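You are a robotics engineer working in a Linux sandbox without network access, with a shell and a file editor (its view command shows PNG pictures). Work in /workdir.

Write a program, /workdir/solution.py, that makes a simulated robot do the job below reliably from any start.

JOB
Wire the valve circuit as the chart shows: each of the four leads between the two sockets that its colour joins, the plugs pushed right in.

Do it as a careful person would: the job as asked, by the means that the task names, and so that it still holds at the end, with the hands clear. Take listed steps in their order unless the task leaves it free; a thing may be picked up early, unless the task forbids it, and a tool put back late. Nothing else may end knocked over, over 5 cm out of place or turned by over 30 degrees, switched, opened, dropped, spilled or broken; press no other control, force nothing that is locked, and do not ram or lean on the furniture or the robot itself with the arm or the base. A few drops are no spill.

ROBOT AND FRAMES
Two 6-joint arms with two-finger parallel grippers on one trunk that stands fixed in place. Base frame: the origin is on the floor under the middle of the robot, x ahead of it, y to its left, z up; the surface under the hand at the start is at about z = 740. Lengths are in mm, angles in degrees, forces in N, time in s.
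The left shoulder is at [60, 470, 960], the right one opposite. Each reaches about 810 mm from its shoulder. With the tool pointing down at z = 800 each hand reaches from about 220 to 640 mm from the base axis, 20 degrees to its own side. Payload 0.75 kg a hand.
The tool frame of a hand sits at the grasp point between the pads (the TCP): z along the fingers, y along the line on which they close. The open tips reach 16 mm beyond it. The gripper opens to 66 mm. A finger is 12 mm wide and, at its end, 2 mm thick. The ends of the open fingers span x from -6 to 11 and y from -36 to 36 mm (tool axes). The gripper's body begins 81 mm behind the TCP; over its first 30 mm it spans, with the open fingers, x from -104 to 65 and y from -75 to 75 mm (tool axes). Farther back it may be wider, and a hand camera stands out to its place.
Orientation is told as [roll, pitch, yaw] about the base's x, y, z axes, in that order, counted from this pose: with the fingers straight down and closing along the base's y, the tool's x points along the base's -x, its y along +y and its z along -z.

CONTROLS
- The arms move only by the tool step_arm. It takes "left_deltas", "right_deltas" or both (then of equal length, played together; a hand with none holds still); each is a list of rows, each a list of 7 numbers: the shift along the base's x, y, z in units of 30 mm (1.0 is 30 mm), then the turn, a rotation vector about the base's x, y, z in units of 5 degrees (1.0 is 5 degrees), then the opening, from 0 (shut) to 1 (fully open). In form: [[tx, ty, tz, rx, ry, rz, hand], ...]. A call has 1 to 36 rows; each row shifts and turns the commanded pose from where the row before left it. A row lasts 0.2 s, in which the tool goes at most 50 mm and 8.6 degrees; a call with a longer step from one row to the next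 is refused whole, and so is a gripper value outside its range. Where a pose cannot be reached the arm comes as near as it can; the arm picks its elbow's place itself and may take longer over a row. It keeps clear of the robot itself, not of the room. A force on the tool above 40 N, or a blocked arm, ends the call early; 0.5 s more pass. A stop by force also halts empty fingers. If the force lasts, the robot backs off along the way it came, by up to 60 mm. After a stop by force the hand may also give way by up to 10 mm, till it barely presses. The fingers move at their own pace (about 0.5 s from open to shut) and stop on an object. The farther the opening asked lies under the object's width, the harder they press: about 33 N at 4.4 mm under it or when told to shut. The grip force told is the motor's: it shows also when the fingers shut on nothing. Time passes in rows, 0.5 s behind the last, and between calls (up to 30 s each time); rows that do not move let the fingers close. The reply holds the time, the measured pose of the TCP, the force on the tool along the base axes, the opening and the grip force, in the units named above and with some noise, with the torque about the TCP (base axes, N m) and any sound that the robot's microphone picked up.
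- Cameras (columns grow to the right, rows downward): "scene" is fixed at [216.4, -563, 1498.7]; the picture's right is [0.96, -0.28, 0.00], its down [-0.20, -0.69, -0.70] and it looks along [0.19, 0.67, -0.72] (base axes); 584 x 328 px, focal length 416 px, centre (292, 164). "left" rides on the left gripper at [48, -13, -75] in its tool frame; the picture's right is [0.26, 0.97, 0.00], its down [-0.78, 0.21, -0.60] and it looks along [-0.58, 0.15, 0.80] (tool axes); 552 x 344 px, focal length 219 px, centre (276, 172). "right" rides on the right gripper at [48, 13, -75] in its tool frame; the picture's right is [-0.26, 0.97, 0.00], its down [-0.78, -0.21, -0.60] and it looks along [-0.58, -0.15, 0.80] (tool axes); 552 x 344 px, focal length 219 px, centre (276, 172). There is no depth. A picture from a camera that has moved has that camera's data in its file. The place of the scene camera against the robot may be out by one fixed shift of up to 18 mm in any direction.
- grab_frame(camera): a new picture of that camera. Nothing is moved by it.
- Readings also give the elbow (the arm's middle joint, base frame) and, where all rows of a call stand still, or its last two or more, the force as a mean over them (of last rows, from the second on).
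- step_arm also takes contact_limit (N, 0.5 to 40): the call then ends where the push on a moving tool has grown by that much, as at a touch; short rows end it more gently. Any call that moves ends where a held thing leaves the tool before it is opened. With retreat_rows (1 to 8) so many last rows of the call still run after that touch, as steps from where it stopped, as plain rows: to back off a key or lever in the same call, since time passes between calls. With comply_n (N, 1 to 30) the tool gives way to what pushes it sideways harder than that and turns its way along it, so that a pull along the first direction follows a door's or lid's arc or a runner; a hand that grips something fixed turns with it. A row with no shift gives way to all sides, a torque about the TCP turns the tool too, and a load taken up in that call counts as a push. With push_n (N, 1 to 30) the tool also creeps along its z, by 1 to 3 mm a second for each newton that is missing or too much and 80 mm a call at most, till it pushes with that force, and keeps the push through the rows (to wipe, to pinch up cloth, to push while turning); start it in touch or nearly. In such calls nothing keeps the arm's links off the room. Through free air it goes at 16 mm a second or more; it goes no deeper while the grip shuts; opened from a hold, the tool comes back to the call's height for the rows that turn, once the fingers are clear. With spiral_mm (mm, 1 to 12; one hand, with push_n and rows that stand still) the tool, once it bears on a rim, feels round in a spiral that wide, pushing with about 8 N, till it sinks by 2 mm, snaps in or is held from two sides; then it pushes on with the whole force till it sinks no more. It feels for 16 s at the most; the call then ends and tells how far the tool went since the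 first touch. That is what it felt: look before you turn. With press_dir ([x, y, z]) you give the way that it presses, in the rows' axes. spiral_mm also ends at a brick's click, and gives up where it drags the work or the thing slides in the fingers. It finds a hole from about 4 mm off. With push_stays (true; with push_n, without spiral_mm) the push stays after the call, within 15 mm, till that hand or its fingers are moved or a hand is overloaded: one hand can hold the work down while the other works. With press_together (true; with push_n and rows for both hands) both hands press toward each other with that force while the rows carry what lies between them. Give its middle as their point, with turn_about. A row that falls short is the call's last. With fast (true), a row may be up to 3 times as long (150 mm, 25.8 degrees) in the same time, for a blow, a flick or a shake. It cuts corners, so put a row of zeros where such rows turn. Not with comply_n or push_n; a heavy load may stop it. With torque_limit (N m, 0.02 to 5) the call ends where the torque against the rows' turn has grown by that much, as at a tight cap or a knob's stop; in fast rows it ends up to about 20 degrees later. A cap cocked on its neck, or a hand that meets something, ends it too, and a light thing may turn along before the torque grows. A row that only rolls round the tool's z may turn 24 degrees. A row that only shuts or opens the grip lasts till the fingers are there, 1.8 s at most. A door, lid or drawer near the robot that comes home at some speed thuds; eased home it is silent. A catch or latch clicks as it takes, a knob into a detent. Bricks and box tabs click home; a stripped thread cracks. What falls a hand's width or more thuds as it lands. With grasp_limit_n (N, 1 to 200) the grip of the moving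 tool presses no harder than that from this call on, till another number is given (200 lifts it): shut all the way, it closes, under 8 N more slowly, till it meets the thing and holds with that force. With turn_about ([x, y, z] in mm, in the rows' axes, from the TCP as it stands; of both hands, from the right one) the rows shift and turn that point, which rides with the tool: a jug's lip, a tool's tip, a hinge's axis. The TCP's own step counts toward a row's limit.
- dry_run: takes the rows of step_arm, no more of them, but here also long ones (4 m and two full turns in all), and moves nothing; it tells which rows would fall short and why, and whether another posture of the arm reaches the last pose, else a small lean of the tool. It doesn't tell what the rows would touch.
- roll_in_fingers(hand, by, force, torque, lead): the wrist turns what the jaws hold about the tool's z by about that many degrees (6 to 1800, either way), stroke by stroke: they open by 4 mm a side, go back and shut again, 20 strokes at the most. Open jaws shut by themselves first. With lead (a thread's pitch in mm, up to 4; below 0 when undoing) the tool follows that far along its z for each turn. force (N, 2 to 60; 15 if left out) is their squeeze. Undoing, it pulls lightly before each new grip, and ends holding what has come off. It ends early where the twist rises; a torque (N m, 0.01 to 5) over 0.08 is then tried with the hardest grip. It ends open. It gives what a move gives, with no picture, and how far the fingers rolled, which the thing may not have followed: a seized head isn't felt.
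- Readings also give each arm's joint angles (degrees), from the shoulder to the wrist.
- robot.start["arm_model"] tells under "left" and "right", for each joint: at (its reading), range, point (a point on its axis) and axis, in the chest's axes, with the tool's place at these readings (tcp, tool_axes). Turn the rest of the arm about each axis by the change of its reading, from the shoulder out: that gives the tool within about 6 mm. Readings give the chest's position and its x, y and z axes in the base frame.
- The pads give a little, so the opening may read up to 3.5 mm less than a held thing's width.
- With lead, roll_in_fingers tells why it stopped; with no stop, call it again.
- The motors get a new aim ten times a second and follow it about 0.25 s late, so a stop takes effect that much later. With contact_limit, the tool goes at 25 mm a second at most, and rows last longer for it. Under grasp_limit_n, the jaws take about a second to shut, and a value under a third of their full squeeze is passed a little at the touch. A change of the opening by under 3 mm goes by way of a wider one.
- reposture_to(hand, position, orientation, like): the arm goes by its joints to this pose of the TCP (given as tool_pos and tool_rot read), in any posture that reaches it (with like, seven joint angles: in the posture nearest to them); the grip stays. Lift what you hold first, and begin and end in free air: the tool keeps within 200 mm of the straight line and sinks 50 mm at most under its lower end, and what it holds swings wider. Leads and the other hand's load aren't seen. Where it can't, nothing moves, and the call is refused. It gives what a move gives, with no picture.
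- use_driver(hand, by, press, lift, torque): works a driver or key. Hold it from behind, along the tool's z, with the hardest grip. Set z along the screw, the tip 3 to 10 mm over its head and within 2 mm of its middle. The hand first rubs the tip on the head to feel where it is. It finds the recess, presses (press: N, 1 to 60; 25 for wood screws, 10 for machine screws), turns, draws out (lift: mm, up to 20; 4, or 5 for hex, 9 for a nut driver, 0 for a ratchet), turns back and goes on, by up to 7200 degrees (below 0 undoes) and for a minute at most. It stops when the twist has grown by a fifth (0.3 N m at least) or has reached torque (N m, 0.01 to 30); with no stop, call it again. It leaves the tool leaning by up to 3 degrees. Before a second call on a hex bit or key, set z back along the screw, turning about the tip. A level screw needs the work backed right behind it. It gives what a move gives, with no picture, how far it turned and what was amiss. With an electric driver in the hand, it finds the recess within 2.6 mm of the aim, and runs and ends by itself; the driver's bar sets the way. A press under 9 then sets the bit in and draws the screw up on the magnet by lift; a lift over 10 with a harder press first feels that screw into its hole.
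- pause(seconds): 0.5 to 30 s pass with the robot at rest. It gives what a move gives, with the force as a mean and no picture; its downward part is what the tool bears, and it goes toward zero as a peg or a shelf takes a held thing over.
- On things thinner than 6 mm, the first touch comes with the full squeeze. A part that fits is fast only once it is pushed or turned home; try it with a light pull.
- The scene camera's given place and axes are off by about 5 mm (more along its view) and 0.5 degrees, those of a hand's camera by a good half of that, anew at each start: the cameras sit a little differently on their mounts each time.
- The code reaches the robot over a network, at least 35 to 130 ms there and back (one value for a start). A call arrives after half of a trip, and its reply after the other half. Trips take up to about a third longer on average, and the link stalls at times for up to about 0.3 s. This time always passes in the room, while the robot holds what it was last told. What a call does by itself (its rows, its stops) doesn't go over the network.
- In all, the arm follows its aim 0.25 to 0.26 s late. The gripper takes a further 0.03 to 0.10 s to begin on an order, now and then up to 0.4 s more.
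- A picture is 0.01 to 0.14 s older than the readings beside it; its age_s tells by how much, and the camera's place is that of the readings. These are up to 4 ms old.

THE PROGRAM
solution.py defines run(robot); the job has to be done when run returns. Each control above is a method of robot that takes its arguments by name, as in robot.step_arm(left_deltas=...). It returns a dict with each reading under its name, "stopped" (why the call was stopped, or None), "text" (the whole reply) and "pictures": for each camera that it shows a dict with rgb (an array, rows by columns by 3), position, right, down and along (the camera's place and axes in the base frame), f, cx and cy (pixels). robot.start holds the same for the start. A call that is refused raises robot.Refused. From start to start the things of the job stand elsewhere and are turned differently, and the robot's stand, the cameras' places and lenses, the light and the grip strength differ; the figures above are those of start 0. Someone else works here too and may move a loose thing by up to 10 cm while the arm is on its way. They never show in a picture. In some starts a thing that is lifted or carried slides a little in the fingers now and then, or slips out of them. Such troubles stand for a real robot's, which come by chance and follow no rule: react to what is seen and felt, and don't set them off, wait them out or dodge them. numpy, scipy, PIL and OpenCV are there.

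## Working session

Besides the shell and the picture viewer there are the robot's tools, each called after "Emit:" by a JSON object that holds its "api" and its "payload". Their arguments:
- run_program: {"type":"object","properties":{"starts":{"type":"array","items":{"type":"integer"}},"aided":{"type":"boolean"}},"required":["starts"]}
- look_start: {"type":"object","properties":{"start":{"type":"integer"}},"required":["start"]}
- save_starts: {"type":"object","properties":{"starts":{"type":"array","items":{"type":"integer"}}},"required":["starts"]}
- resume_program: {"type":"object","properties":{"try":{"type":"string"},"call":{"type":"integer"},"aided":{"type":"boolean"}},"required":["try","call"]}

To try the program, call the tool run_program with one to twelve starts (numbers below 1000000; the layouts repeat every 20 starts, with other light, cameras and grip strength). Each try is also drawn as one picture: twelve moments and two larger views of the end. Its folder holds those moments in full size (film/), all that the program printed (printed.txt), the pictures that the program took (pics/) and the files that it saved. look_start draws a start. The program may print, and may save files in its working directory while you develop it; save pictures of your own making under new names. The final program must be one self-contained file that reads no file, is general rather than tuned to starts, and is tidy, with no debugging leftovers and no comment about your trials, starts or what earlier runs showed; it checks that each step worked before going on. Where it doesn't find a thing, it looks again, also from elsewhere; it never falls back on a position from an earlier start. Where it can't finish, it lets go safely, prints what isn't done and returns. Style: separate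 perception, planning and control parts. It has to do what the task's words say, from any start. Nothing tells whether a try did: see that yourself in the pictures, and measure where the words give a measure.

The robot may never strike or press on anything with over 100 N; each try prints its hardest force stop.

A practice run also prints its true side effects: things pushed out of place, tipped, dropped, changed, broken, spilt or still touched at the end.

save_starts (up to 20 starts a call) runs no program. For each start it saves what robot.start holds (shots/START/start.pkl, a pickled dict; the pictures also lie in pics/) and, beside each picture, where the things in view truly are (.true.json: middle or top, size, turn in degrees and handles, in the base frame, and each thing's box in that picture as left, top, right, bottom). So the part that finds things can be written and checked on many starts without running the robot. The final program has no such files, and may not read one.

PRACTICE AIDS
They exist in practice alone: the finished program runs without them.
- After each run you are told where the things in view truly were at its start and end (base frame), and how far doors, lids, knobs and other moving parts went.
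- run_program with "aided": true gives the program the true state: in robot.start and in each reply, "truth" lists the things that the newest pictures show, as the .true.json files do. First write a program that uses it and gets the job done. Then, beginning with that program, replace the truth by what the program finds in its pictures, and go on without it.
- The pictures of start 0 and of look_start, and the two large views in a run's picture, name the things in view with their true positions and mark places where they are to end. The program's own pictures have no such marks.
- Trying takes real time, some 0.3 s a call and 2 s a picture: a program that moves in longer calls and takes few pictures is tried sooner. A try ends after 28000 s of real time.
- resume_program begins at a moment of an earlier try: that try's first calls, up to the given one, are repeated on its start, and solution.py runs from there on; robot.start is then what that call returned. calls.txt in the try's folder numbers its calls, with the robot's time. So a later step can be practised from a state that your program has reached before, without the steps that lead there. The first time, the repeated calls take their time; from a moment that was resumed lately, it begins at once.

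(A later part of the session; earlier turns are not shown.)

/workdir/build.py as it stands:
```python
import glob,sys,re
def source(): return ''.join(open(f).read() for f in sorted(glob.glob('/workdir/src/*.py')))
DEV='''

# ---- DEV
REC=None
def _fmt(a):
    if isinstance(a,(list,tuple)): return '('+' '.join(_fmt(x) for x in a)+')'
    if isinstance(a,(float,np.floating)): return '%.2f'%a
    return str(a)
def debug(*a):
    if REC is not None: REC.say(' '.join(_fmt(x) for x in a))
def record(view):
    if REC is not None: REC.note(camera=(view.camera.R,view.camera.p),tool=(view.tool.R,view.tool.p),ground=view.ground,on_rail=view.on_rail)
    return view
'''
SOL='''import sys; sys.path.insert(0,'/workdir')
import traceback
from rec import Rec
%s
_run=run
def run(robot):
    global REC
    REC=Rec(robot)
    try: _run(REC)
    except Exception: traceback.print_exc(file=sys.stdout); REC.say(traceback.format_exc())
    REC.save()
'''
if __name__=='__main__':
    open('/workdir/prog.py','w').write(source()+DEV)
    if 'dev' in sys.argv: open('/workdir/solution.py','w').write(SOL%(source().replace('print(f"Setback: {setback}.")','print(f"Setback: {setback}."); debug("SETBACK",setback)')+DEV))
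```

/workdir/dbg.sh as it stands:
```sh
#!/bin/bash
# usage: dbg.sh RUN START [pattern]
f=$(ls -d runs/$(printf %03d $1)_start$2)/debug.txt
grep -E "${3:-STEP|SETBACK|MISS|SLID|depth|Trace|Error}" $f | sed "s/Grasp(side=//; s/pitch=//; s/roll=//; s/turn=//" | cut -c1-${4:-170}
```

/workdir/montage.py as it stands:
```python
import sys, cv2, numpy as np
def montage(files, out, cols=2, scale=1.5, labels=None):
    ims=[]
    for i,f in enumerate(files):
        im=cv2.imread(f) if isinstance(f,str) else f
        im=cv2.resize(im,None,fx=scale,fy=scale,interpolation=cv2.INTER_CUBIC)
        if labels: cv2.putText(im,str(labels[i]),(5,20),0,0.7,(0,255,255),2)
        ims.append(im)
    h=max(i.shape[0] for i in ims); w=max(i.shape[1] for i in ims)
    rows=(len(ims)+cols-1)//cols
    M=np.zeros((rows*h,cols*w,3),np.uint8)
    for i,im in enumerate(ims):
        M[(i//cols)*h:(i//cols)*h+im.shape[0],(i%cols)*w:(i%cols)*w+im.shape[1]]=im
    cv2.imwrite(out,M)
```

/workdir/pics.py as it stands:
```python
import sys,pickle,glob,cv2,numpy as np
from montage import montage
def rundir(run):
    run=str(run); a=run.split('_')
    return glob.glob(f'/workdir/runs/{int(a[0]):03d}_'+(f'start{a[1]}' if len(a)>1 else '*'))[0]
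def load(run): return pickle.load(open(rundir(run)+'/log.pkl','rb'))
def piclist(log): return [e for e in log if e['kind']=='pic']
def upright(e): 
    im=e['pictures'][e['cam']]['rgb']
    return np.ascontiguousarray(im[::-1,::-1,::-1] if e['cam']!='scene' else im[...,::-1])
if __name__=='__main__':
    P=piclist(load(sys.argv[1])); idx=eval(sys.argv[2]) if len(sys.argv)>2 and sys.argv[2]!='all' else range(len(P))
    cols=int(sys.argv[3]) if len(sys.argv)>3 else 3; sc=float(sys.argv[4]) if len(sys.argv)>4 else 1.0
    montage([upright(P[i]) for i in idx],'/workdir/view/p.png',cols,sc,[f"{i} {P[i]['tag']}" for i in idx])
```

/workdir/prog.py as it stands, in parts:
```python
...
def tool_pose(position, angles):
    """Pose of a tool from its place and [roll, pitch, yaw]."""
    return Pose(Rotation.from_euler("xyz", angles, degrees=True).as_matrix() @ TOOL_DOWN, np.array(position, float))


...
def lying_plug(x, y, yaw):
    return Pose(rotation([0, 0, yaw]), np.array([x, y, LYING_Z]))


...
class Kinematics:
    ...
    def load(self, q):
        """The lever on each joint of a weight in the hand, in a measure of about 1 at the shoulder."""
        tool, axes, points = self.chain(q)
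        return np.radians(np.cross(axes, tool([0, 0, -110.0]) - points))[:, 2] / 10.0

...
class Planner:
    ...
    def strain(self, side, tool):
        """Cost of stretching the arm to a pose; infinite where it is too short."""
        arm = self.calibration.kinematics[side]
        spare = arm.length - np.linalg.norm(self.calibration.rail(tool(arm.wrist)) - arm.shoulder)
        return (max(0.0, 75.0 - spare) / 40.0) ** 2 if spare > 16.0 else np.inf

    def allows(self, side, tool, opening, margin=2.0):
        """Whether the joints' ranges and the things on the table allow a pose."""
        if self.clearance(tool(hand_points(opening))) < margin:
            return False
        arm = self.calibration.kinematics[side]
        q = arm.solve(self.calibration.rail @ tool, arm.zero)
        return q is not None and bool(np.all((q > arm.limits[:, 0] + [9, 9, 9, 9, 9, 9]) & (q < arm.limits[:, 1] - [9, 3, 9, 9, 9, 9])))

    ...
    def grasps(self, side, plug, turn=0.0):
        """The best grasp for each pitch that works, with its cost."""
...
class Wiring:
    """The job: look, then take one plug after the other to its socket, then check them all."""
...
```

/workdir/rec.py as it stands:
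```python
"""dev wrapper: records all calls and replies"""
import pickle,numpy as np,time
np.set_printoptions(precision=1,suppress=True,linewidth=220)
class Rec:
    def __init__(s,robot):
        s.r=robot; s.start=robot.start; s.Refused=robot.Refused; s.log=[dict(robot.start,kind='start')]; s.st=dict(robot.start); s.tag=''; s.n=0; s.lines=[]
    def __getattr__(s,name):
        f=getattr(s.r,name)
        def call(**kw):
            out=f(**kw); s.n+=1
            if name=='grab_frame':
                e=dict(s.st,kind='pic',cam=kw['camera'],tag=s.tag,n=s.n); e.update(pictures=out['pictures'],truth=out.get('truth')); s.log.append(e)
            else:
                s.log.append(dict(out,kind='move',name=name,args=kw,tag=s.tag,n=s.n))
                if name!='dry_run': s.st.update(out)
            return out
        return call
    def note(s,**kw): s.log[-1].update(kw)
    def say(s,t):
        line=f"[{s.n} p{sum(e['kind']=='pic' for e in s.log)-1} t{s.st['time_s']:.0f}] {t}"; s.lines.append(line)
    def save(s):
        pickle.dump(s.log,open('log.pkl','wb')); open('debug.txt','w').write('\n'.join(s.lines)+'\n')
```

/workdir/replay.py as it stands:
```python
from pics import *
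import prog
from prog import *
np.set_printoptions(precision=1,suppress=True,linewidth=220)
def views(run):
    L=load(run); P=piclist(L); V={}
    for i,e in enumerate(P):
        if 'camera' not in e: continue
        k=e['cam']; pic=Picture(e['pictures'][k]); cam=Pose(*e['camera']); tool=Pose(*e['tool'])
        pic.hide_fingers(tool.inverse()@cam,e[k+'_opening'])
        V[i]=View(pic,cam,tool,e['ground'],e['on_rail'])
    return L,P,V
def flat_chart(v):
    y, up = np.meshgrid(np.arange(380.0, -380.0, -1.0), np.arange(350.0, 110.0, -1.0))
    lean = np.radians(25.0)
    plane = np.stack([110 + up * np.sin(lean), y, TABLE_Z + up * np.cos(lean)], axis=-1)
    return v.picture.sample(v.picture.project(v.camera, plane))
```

```bash
cd /workdir && python3 - <<'E'
import cv2
from montage import montage
ims=[cv2.imread(f'shots/{i}/pics/000_scene.png')[60:260,150:520] for i in range(20)]
montage(ims,'view/p.png',4,1.2,[str(i) for i in range(20)])
E
./dbg.sh 16 4 | head -40; cat shots/0/pics/000_scene.true.json | head -c 2500
```

```text
[14 p5 t22] STEP green [-160.5 -188.5] 29 'right', -12.0, 0.0, 0.0) 6 0.00 None
[25 p9 t35] SLID
[39 p11 t52] depth 6 green 16.99
[39 p11 t52] STEP red [-126.6  -44.1] -12 'left', -20.0, 0.0, 0.0) 0 1.10 None
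[66 p17 t90] depth 0 red 16.90
[66 p17 t90] STEP black [-30.6 316.3] 30 'left', -12.0, 0.0, 0.0) 1 0.00 None
[92 p23 t122] depth 1 black 16.91
[92 p23 t122] STEP black [-48.8 253.5] 37 'left', -20.0, 0.0, 0.0) 4 2.30 None
[103 p27 t138] SLID
[119 p29 t158] depth 4 black 16.65
[119 p29 t158] STEP blue [-102.3   27.5] 4 'left', -20.0, 0.0, 0.0) 3 0.70 None
[130 p33 t175] SLID
[132 p34 t176] SLID
[139 p34 t185] MISS
[159 p36 t211] depth 3 blue None
[161 p37 t212] depth 3 blue None
[163 p38 t214] depth 3 blue None
[165 p39 t216] depth 3 blue None
[167 p40 t217] depth 3 blue None
[167 p40 t217] SETBACK the blue plug is not seen right in its socket
[167 p40 t217] STEP blue [-38.1  28. ] 10 'left', -20.0, -10.0, 0.0) 3 1.60 None
[186 p45 t239] MISS
[203 p47 t262] depth 3 blue 16.77
[203 p47 t262] STEP red [-148.4  -84.4] -18 'left', -20.0, -10.0, 0.0) 2 1.70 None
[205 p48 t265] STEP red [-154.4  -81.6] -80 'left', -20.0, 0.0, 0.0) 2 1.00 None
[216 p52 t280] SLID
[231 p54 t299] depth 2 red 17.24
[231 p54 t299] STEP green [-107.9 -251.8] -28 'right', -12.0, 0.0, 0.0) 5 0.20 None
[257 p60 t334] depth 5 green 16.68
[257 p60 t334] STEP blue [-54.9 124.7] -11 'left', -12.0, 0.0, 0.0) 7 3.80 [-200.     0.   -33.5]
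[269 p64 t352] SETBACK the fingers do not get down beside the blue plug
[269 p64 t352] STEP blue [-52.4 126.1] -11 'left', -12.0, 10.0, 0.0) 7 4.60 [-200.     0.   -33.5]
[280 p67 t367] SETBACK the left arm was stopped: stopped in row 9 (left hand): the arm was blocked; the commanded pose is now the measured one
{"time_s": 0.0, "things": [{"name": "red lead", "centre": [374.0, -108.0, 744.0], "corners": [[472.0, -79.0, 746.0], [448.0, -38.0, 746.0], [298.0, -126.0, 748.0], [316.0, -166.0, 745.0]], "top_z": 748.0, "box": [272, 213, 346, 280]}, {"name": "red plug", "centre": [471.0, -23.0, 746.0], "size": [13.0, 13.0, 59.0], "yaw": -56.0, "tilt": 90, "foot_top_z": [740.0, 753.0], "box": [327, 198, 344, 215]}, {"name": "red plug", "centre": [495.0, -64.0, 746.0], "size": [13.0, 13.0, 59.0], "yaw": -57.0, "tilt": 90, "foot_top_z": [739.0, 754.0], "box": [345, 209, 361, 227]}, {"name": "black lead", "centre": [271.0, 211.0, 743.0], "corners": [[372.0, 196.0, 746.0], [213.0, 259.0, 742.0], [191.0, 213.0, 742.0], [355.0, 152.0, 746.0]], "top_z": 746.0, "box": [232, 147, 270, 164]}, {"name": "black plug", "centre": [398.0, 186.0, 746.0], "size": [13.0, 13.0, 59.0], "yaw": -112.0, "tilt": 90, "foot_top_z": [740.0, 753.0]}, {"name": "black plug", "centre": [380.0, 142.0, 746.0], "size": [13.0, 13.0, 59.0], "yaw": -112.0, "tilt": 90, "foot_top_z": [740.0, 753.0], "box": [267, 160, 291, 165]}, {"name": "green lead", "centre": [300.0, -195.0, 743.0], "corners": [[401.0, -223.0, 746.0], [398.0, -168.0, 748.0], [231.0, -170.0, 742.0], [226.0, -225.0, 742.0]], "top_z": 748.0, "box": [238, 268, 337, 324]}, {"name": "green plug", "centre": [425.0, -170.0, 747.0], "size": [13.0, 13.0, 59.0], "yaw": -95.0, "tilt": 88, "foot_top_z": [739.0, 755.0], "box": [326, 263, 354, 272]}, {"name": "green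 plug", "centre": [428.0, -223.0, 746.0], "size": [13.0, 13.0, 59.0], "yaw": -90.0, "tilt": 90, "foot_top_z": [740.0, 753.0], "box": [337, 286, 366, 297]}, {"name": "blue lead", "centre": [347.0, 27.0, 743.0], "corners": [[449.0, 29.0, 746.0], [437.0, 75.0, 746.0], [271.0, 38.0, 742.0], [286.0, -19.0, 742.0]], "top_z": 746.0, "box": [242, 177, 320, 225]}, {"name": "blue plug", "centre": [464.0, 82.0, 746.0], "size": [13.0, 13.0, 59.0], "yaw": -76.0, "tilt": 90, "foot_top_z": [740.0, 753.0], "box": [308, 168, 329, 179]}, {"name": "blue plug", "centre": [476.0, 36.0, 746.0], "size": [13.0, 13.0, 59.0], "yaw": -76.0, "tilt": 90, "foot_top_z": [740.0, 753.0], "box": [318, 181, 340, 192]}, {"name": "end cap", "centre": [330.0, 427.0, 764.0], "size": [40.0, 40.0, 8.0], "yaw": -20.0, "tilt": 0, "foot_top_z": [760.0, 768.0]}, {"name": "small piston", "centre": [447.0, 429.0, 755.0], "size": [16.0, 16.0, 22.0], "yaw": -90.0, "tilt": 0, "foot_top_z": [744.0, 766.0]}, {"name": "end cap", "centre": [330.0, 4
```

View /workdir/view/p.png

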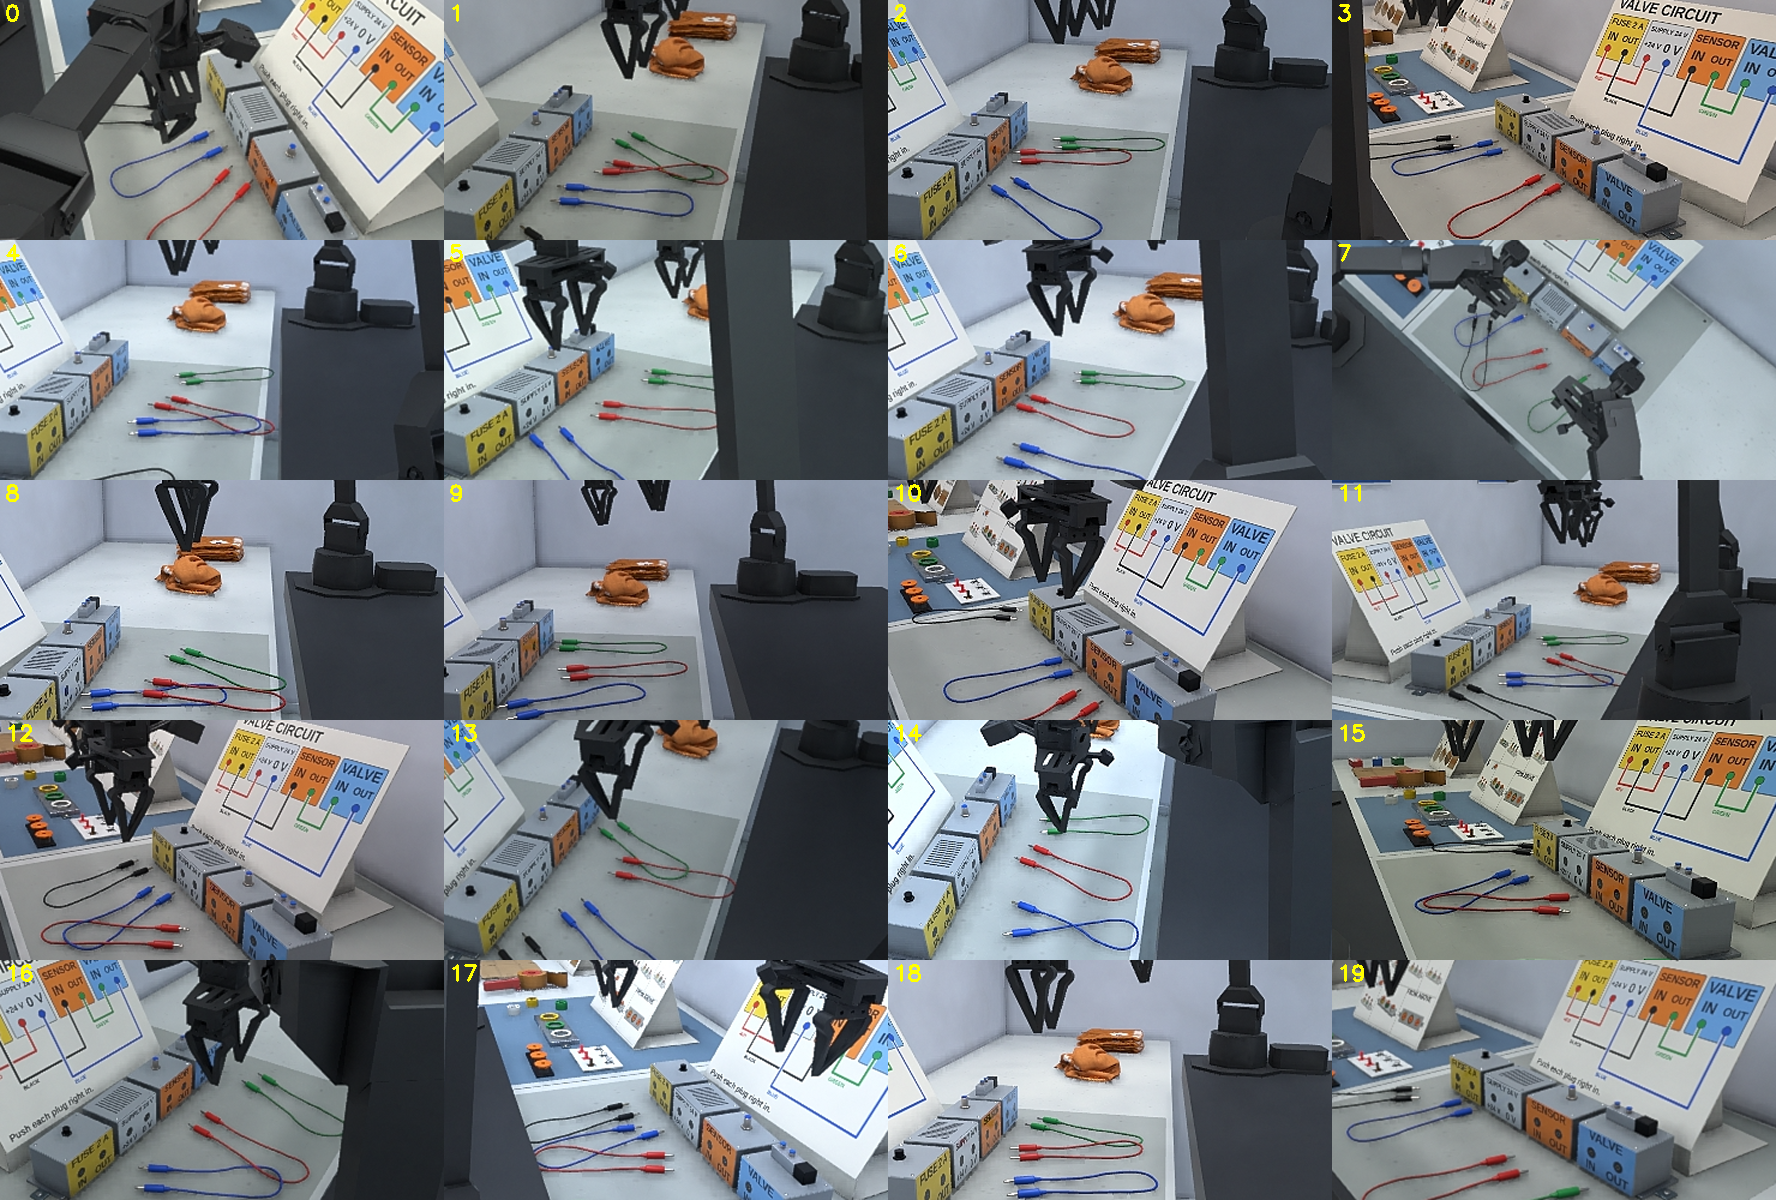

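```bash
cd /workdir && python3 - <<'E'
import json,glob,numpy as np
for i in range(20):
    T={}
    for f in glob.glob(f'shots/{i}/pics/*.true.json'):
        for t in json.load(open(f))['things']:
            T[(t['name'],tuple(t['centre']))]=t
    if i==0: print(sorted(set(k[0] for k in T)))
    caps=[k[1] for k in T if k[0]=='end cap']
    pl=sorted([(k[1][1],k[0].split()[0],k[1][0],T[k]['yaw']) for k in T if k[0].endswith('plug')],reverse=True)
    print(i,caps[:1],' '.join(f"{c[:3]}({x:.0f},{y:.0f},{(yaw+90):.0f})" for y,c,x,yaw in pl))
E
cat t_geo.py | head -40; ls; cat fits.pkl | wc -c
```

```text
['black lead', 'black plug', 'blue lead', 'blue plug', 'cap stand', 'end cap', 'green lead', 'green plug', 'red lead', 'red plug', 'small piston']
0 [(330.0, 427.0, 764.0)] bla(398,186,-22) bla(380,142,-22) blu(464,82,14) blu(476,36,14) red(471,-23,34) red(495,-64,33) gre(425,-170,-5) gre(428,-223,0)
1 [(330.0, 427.0, 764.0)] bla(499,213,-27) bla(477,170,-27) blu(460,69,12) blu(468,24,10) red(424,-49,198) red(415,-84,181) gre(438,-171,-30) gre(416,-214,-32)
2 [(330.0, 477.0, 764.0)] bla(540,381,8) bla(547,333,8) blu(483,110,-35) blu(456,70,-35) red(474,-26,19) red(490,-71,19) gre(416,-122,18) gre(431,-168,18)
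3 [(330.0, 427.0, 764.0)] bla(402,241,-15) bla(389,195,-15) blu(469,173,-3) blu(467,125,-3) red(476,-15,16) red(488,-61,16) gre(446,-228,-21) gre(429,-272,-21)
4 [(330.0, 427.0, 764.0)] bla(496,321,30) bla(520,279,30) blu(401,72,18) blu(417,27,20) red(400,-45,-12) red(376,-85,-18) gre(366,-188,29) gre(389,-230,29)
5 [(330.0, 427.0, 764.0)] bla(417,282,31) bla(441,240,31) blu(497,114,-28) blu(461,73,-32) red(427,-10,18) red(441,-56,18) gre(405,-190,15) gre(417,-236,15)
6 [(330.0, 427.0, 764.0)] bla(459,290,26) bla(480,247,26) blu(415,132,-3) blu(413,84,-3) red(491,-47,-7) red(485,-95,-7) gre(429,-218,19) gre(445,-264,19)
7 [(330.0, 427.0, 764.0)] bla(376,214,34) bla(402,174,34) blu(497,164,-21) blu(480,120,-21) red(440,6,-32) red(415,-34,-32) gre(465,-151,-14) gre(454,-198,-14)
8 [(330.0, 377.0, 764.0)] bla(394,142,19) bla(409,96,19) blu(480,18,20) blu(496,-27,20) red(409,-40,-5) red(403,-87,-5) gre(391,-195,-30) gre(367,-236,-30)
9 [(330.0, 327.0, 764.0)] bla(441,177,-3) bla(438,129,-3) blu(473,47,35) blu(500,8,35) red(429,-120,20) red(445,-165,20) gre(488,-287,6) gre(493,-335,6)
10 [(330.0, 427.0, 764.0)] bla(511,316,-38) bla(482,278,-38) blu(494,54,-5) blu(490,6,-5) red(462,-62,18) red(477,-108,18) gre(393,-151,-32) gre(368,-192,-33)
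11 [(330.0, 427.0, 764.0)] bla(499,255,-20) bla(483,210,-20) blu(420,156,25) blu(440,113,25) red(389,-8,-22) red(371,-52,-24) gre(432,-140,32) gre(457,-181,32)
12 [(330.0, 427.0, 764.0)] bla(466,235,18) bla(481,189,18) blu(455,105,31) blu(479,67,27) red(449,-34,-28) red(419,-73,-30) gre(479,-186,-11) gre(470,-233,-11)
13 [(330.0, 527.0, 764.0)] bla(495,332,-31) bla(470,291,-31) blu(441,216,-32) blu(415,175,-32) red(394,67,4) red(398,18,4) gre(479,-60,-31) gre(455,-101,-33)
14 [(330.0, 427.0, 764.0)] bla(542,325,13) bla(553,278,13) blu(402,155,203) blu(410,92,166) red(443,-32,-15) red(427,-76,-20) gre(414,-144,17) gre(428,-190,17)
15 [(330.0, 377.0, 764.0)] bla(548,259,-37) bla(519,220,-37) blu(430,101,24) blu(449,59,21) red(479,-44,-12) red(440,-90,-28) gre(497,-291,-20) gre(481,-336,-20)
16 [(330.0, 427.0, 764.0)] bla(508,302,34) bla(534,262,34) blu(433,152,30) blu(455,110,30) red(446,-21,-9) red(450,-69,-12) gre(435,-210,-20) gre(418,-256,-20)
17 [(280.0, 327.0, 764.0)] bla(389,105,8) bla(396,58,8) blu(381,13,-5) blu(415,-23,9) red(400,-92,-17) red(383,-132,-22) gre(388,-257,-25) gre(368,-301,-25)
18 [(330.0, 427.0, 764.0)] bla(471,235,21) bla(488,191,21) blu(417,112,22) blu(435,67,22) red(452,-28,21) red(465,-72,17) gre(473,-196,-19) gre(458,-242,-19)
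19 [(330.0, 327.0, 764.0)] bla(449,194,-27) bla(427,151,-27) blu(493,76,-7) blu(487,28,-7) red(437,-150,-12) red(426,-197,-13) gre(466,-283,-18) gre(451,-328,-18)
from pics import *
from prog import *
np.set_printoptions(precision=2,suppress=True,linewidth=200)
out=pickle.load(open('fits.pkl','rb'))
# shape parameters: socket half spacing, radius, half width, top, bottom, socket x
B=np.zeros((len(RAIL_POINTS),3,6))
s=RAIL_SOCKET>=0
B[s,1,0]=np.where(RAIL_SOCKET[s]%2==0,1,-1); B[s,:,1]=RAIL_OUTWARD[s]
B[~s,1,2]=RAIL_OUTWARD[~s,1]; B[~s&(RAIL_OUTWARD[:,2]>.5),2,3]=1; B[~s&(RAIL_OUTWARD[:,2]<-.5),2,4]=1; B[s,0,5]=1
for run in out:
  P=piclist(load(run)); H=np.zeros((6,6)); g=np.zeros(6); allm=[]
  for i,fit in out[run]:
    if fit.edges<90: continue
    pic=Picture(P[i]['pictures'][P[i]['cam']]); idx,edges,miss=fit.debug; c=fit.camera
    k=np.abs(miss)<1.2; idx=idx[k]; miss=miss[k]; X=RAIL_POINTS[idx]; O=RAIL_OUTWARD[idx]
    px=pic.project(c,X); n=outward_normals(px,pic.project(c,X+np.cross([1,0,0],O)),pic.project(c,X+O))
    J=np.einsum('ni,nij->nj',n,pic.pose_jacobian(c,X)); G=np.einsum('ni,nij->nj',-J[:,:3],B[idx])
    Q=np.eye(len(J))-J@np.linalg.pinv(J); H+=G.T@Q@G; g+=G.T@Q@miss
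    allm.append(np.c_[idx,miss])
  print(run,np.linalg.solve(H,g),np.sqrt(np.diag(np.linalg.inv(H)))*.3,np.linalg.solve(H[:5,:5],g[:5]))
  A=np.vstack(allm); idx=A[:,0].astype(int)
  for name,sel in [('sock',s),('top',~s&(RAIL_OUTWARD[:,2]>.5)),('bot',~s&(RAIL_OUTWARD[:,2]<-.5)),('L',~s&(RAIL_OUTWARD[:,1]>.5)),('R',~s&(RAIL_OUTWARD[:,1]<-.5))]:
    print('  ',name,[f"{A[(sel&(RAIL_MODULE==m))[idx],1].mean():.2f}/{A[(sel&(RAIL_MODULE==m))[idx],1].std():.2f}" for m in range(4)])
__pycache__
build.py
dbg.sh
dev.py
exp12.py
exp9.py
fits.pkl
kin.py
meas.py
meas2.py
montage.py
o.txt
pics
pics.py
prog.py
rec.py
replay.py
runs
shots
solution.py
src
src_v1
start0
t_chart.py
t_dep.py
t_err.py
t_fing.py
t_fing2.py
t_fing3.py
t_geo.py
t_held.py
t_k.py
t_mask.py
t_match.py
t_plug.py
t_rail.py
t_seat.py
t_shape.py
t_shape2.py
t_stiff.py
t_view.py
t_z.py
view
565929
```

```bash
cd /workdir && ls runs/016_start1 runs/016_start1/film; cat montage.py; for s in 1 2 3; do ./dbg.sh 16 $s "STEP|SETBACK" 110; echo; done
```

```text
runs/016_start1:
calls.txt
debug.txt
film
film.png
log.pkl
pics
printed.txt
solution.py

runs/016_start1/film:
00_0s.png
01_25s.png
02_42s.png
03_67s.png
04_92s.png
05_116s.png
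06_139s.png
07_174s.png
08_220s.png
09_275s.png
10_326s.png
11_393s.png
import sys, cv2, numpy as np
def montage(files, out, cols=2, scale=1.5, labels=None):
    ims=[]
    for i,f in enumerate(files):
        im=cv2.imread(f) if isinstance(f,str) else f
        im=cv2.resize(im,None,fx=scale,fy=scale,interpolation=cv2.INTER_CUBIC)
        if labels: cv2.putText(im,str(labels[i]),(5,20),0,0.7,(0,255,255),2)
        ims.append(im)
    h=max(i.shape[0] for i in ims); w=max(i.shape[1] for i in ims)
    rows=(len(ims)+cols-1)//cols
    M=np.zeros((rows*h,cols*w,3),np.uint8)
    for i,im in enumerate(ims):
        M[(i//cols)*h:(i//cols)*h+im.shape[0],(i%cols)*w:(i%cols)*w+im.shape[1]]=im
    cv2.imwrite(out,M)
[14 p5 t22] STEP black [-49.5 170.2] -27 'left', -12.0, 0.0, 0.0) 1 0.00 None
[42 p11 t60] STEP green [ -88.8 -168.2] -30 'right', -12.0, 0.0, 0.0) 6 0.00 None
[68 p17 t95] STEP green [-110.3 -211.5] -32 'right', -12.0, 0.0, 0.0) 5 0.20 None
[104 p24 t141] STEP blue [-59.4  22.2] 10 'right', -20.0, 10.0, 0.0) 7 1.70 None
[131 p30 t174] STEP blue [-64.3  69.4] 12 'left', -20.0, 0.0, 0.0) 3 0.60 None
[134 p31 t181] STEP blue [-72.2  60.9] 56 'left', -20.0, -10.0, 0.0) 3 1.60 None
[160 p37 t216] STEP red [-103.3  -49.2] 18 'left', -20.0, -10.0, 0.0) 2 2.40 None
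[186 p43 t249] STEP black [-29.8 212.9] -25 'left', -20.0, 0.0, 0.0) 4 2.20 None
[212 p49 t284] STEP red [-92.8 -87.5] 4 'right', -12.0, 0.0, 0.0) 0 3.60 [-200.     0.   -33.5]
[215 p50 t292] STEP red [-70.1 -86.9] -21 'left', -28.0, -10.0, 0.0) 0 3.40 None
[233 p54 t322] SETBACK the left arm was stopped: stopped in row 13 (left hand): the force on the tool passed i
[233 p54 t322] STEP red [-181.3  -25.4] 1 'left', -12.0, 0.0, 0.0) 0 0.20 None
[241 p57 t330] SETBACK the red plug is no longer under the hand
[241 p57 t330] STEP red [-187.4  -33.5] -4 'left', -12.0, 0.0, 0.0) 0 0.20 None
[253 p61 t343] SETBACK the fingers do not close on the red plug alone
[253 p61 t343] STEP red [-183.7  -46.6] -4 'left', -20.0, 0.0, 0.0) 0 0.50 None

[14 p5 t22] STEP black [ 19.7 281.4] 9 'left', -12.0, -10.0, 0.0) 1 0.80 None
[17 p6 t30] STEP red [-52.8 -76.5] 19 'left', -20.0, -10.0, 0.0) 0 3.00 None
[42 p12 t63] STEP black [ 12.4 327.3] 8 'left', -12.0, 0.0, 0.0) 1 0.00 None
[69 p18 t97] STEP black [ 10.2 276.5] 17 'left', -20.0, -10.0, 0.0) 4 2.00 None
[94 p24 t131] STEP green [-110.8 -172.3] 18 'right', -12.0, 0.0, 0.0) 6 0.20 None
[121 p30 t167] STEP blue [-70.4  21.4] -35 'left', -12.0, 0.0, 0.0) 3 0.20 None
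[147 p36 t203] STEP blue [-41.7  61. ] -39 'left', -20.0, 0.0, 0.0) 7 3.90 [-200.   -80.   -33.5]
[164 p40 t226] STEP red [-53.  -81.9] -63 'left', -20.0, 10.0, 0.0) 2 2.20 None
[192 p46 t261] STEP green [ -96.5 -217.5] 17 'right', -20.0, 0.0, 0.0) 5 0.80 None
[195 p47 t268] STEP green [ -75.6 -228.3] -2 'right', -20.0, 0.0, 0.0) 5 0.80 None
[222 p53 t302] STEP blue [-196.5  -84.8] -43 'right', -12.0, 0.0, 0.0) 7 0.00 None
[224 p54 t304] STEP blue [-186.4  -70.5] -66 'right', -12.0, 0.0, 0.0) 7 0.40 None

[14 p5 t22] STEP green [ -81.4 -224.8] -21 'right', -12.0, 0.0, 0.0) 6 0.00 None
[42 p11 t56] STEP blue [-58.2 171.8] -3 'left', -20.0, 0.0, 0.0) 3 0.70 None
[68 p17 t93] STEP blue [-59.4 120.1] 41 'left', -12.0, 0.0, 0.0) 7 3.50 [-200.   -20.   -33.5]
[85 p21 t115] STEP black [-139.7  196.1] -15 'left', -12.0, 0.0, 0.0) 1 0.00 None
[111 p27 t148] STEP blue [-191.   -10.1] -4 'right', -12.0, 0.0, 0.0) 7 0.00 None
[154 p35 t208] STEP red [-51.8 -16.8] 26 'right', -20.0, 0.0, 0.0) 2 3.80 [-200.   -20.   -33.5]
[173 p39 t242] SETBACK the right arm was stopped: stopped in row 8 (right hand): the arm was blocked; the comm
[173 p39 t242] STEP red [-51.8 -61.2] 8 'right', -12.0, 0.0, 0.0) 2 4.10 [-200.    20.   -33.5]
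[190 p43 t267] STEP green [ -98.3 -272.5] -30 'right', -12.0, 0.0, 0.0) 5 0.20 None
[215 p49 t300] STEP black [-125.6  240.7] -15 'left', -20.0, 0.0, 0.0) 4 2.50 None
[218 p50 t307] STEP black [-108.3  255.1] 26 'left', -20.0, 0.0, 0.0) 4 2.60 None
[243 p56 t340] STEP red [-135.8   25.3] 32 'left', -12.0, 0.0, 0.0) 0 0.30 None
[285 p64 t394] STEP red [-147.7   -5.3] 15 'left', -20.0, 0.0, 0.0) 2 0.60 None
[289 p66 t399] STEP red [-222.5  156.8] 105 'left', -12.0, 0.0, 0.0) 2 0.20 None
```

```bash
cd /workdir && python3 - <<'E'
import cv2,glob
from montage import montage
fs=[sorted(glob.glob(f'runs/{r}/film/*'))[-1] for r in ['015_start0','016_start1','016_start2','016_start3']]
print([cv2.imread(f).shape for f in fs])
montage(fs,'view/p.png',2,1.0)
E
```

```text
[(400, 640, 3), (400, 640, 3), (400, 640, 3), (400, 640, 3)]
```

View /workdir/view/p.png

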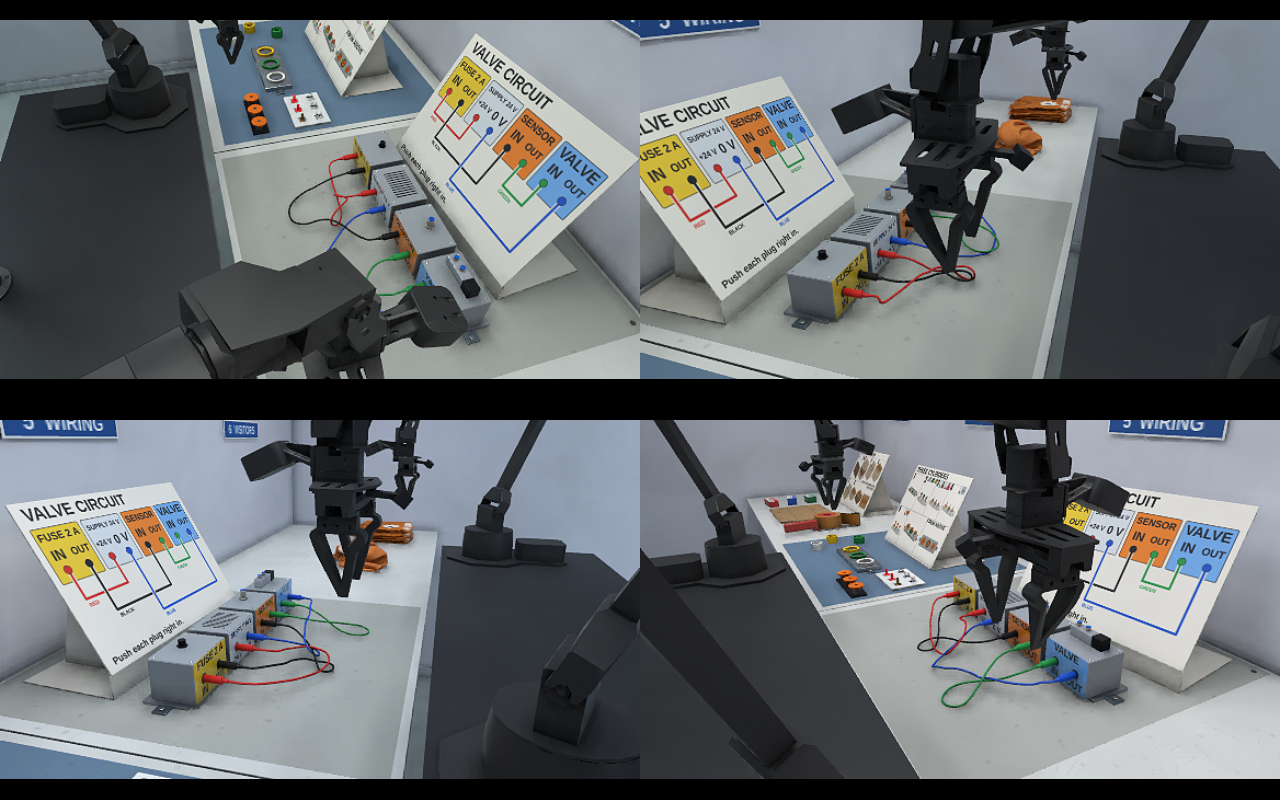

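```bash
cd /workdir && python3 build.py && cat > t_reach.py <<'E'
from replay import *
import types,time
st=pickle.load(open('shots/4/start.pkl','rb'))
job=Wiring(types.SimpleNamespace(start=st)); P=job.planner; job.calibration.state[:2]=[527,0]
print(job.calibration.kinematics['left'].length, job.calibration.kinematics['left'].limits.T)
for pitch in (15,8,0,-10):
  for z in (110,150,190):
    print(pitch,z,' | '.join(''.join(('%d'%min(9,P.strain('left',p)*2) if np.isfinite(P.strain('left',p)) and P.allows('left',p,66) else '.') for y in range(380,-121,-40) for p in [tool_pose([x,y,z],[0,pitch,0])]) for x in (-260,-200,-140,-80)))
print('grasp cost by left; y from 380 to -220 step 40')
t=time.time()
for yaw in (0,45,-45,90,-90,135,-135):
  print(yaw,' | '.join(''.join('%d'%min(9,min([c for c,g in P.grasps('left',lying_plug(x,y,yaw))],default=9)*2) for y in range(380,-221,-40)) for x in (-290,-250,-200,-130,-70,0)))
print(time.time()-t)
E
python3 t_reach.py
```

```text
605.8556674714985 [[-175. -104.    2. -175. -105. -175.]
 [ 175.   70.  178.  175.  126.  175.]]
15 110 00000000001.. | 0000000001... | 000000002.... | 00000013.....
15 150 00000000002.. | 0000000002... | 000000003.... | 0000002......
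15 190 0000000000... | 0000000004... | 00000001..... | 0000013......
8 110 00000000000.. | 00000000003.. | 0000000003... | 00000001.....
8 150 00000000001.. | 0000000001... | 000000001.... | 00000003.....
8 190 00000000003.. | 0000000002... | 000000003.... | 0000001......
0 110 000000000003. | 00000000002.. | 0000000002... | 000000002....
0 150 00000000000.. | 00000000003.. | 0000000003... | 000000014....
0 190 00000000002.. | 0000000001... | 000000001.... | 00000002.....
-10 110 000000000002. | 00000000000.. | 00000000003.. | 0000000003...
-10 150 000000000003. | 00000000001.. | 0000000001... | 000000001....
-10 190 00000000000.. | 00000000003.. | 0000000002... | 000000002....
grasp cost by left; y from 380 to -220 step 40
0 0000000000002599 | 0000000000002999 | 0000000000014999 | 0000000000139999 | 0000000001379999 | 0009999999999999
45 0000000000024999 | 0000000000025999 | 0000000000139999 | 0000000001399999 | 0000000013999999 | 0019999999999999
-45 0000000000000369 | 0000000000000379 | 0000000000002599 | 0000000000014999 | 0000000000149999 | 0000999999999999
90 0000000000129999 | 0000000000149999 | 0000000000269999 | 0000000013699999 | 0000000136999999 | 0099999999999999
-90 0000000000000259 | 0000000000000379 | 0000000000002599 | 0000000000025999 | 0000000001259999 | 0000999999999999
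135 1111999999999999 | 1111299999999999 | 0111199999999999 | 0011129999999999 | 0001999999999999 | 0099999999999999
-135 0000000000001499 | 0000000000002699 | 0000000000014999 | 0000000000259999 | 0000222223999999 | 0009999999999999
3.0610508918762207
```

```bash
cd /workdir && python3 pics.py 16_4 "[2,5,40,61,62,68]" 2 1.5
```

```text
(no output)
```

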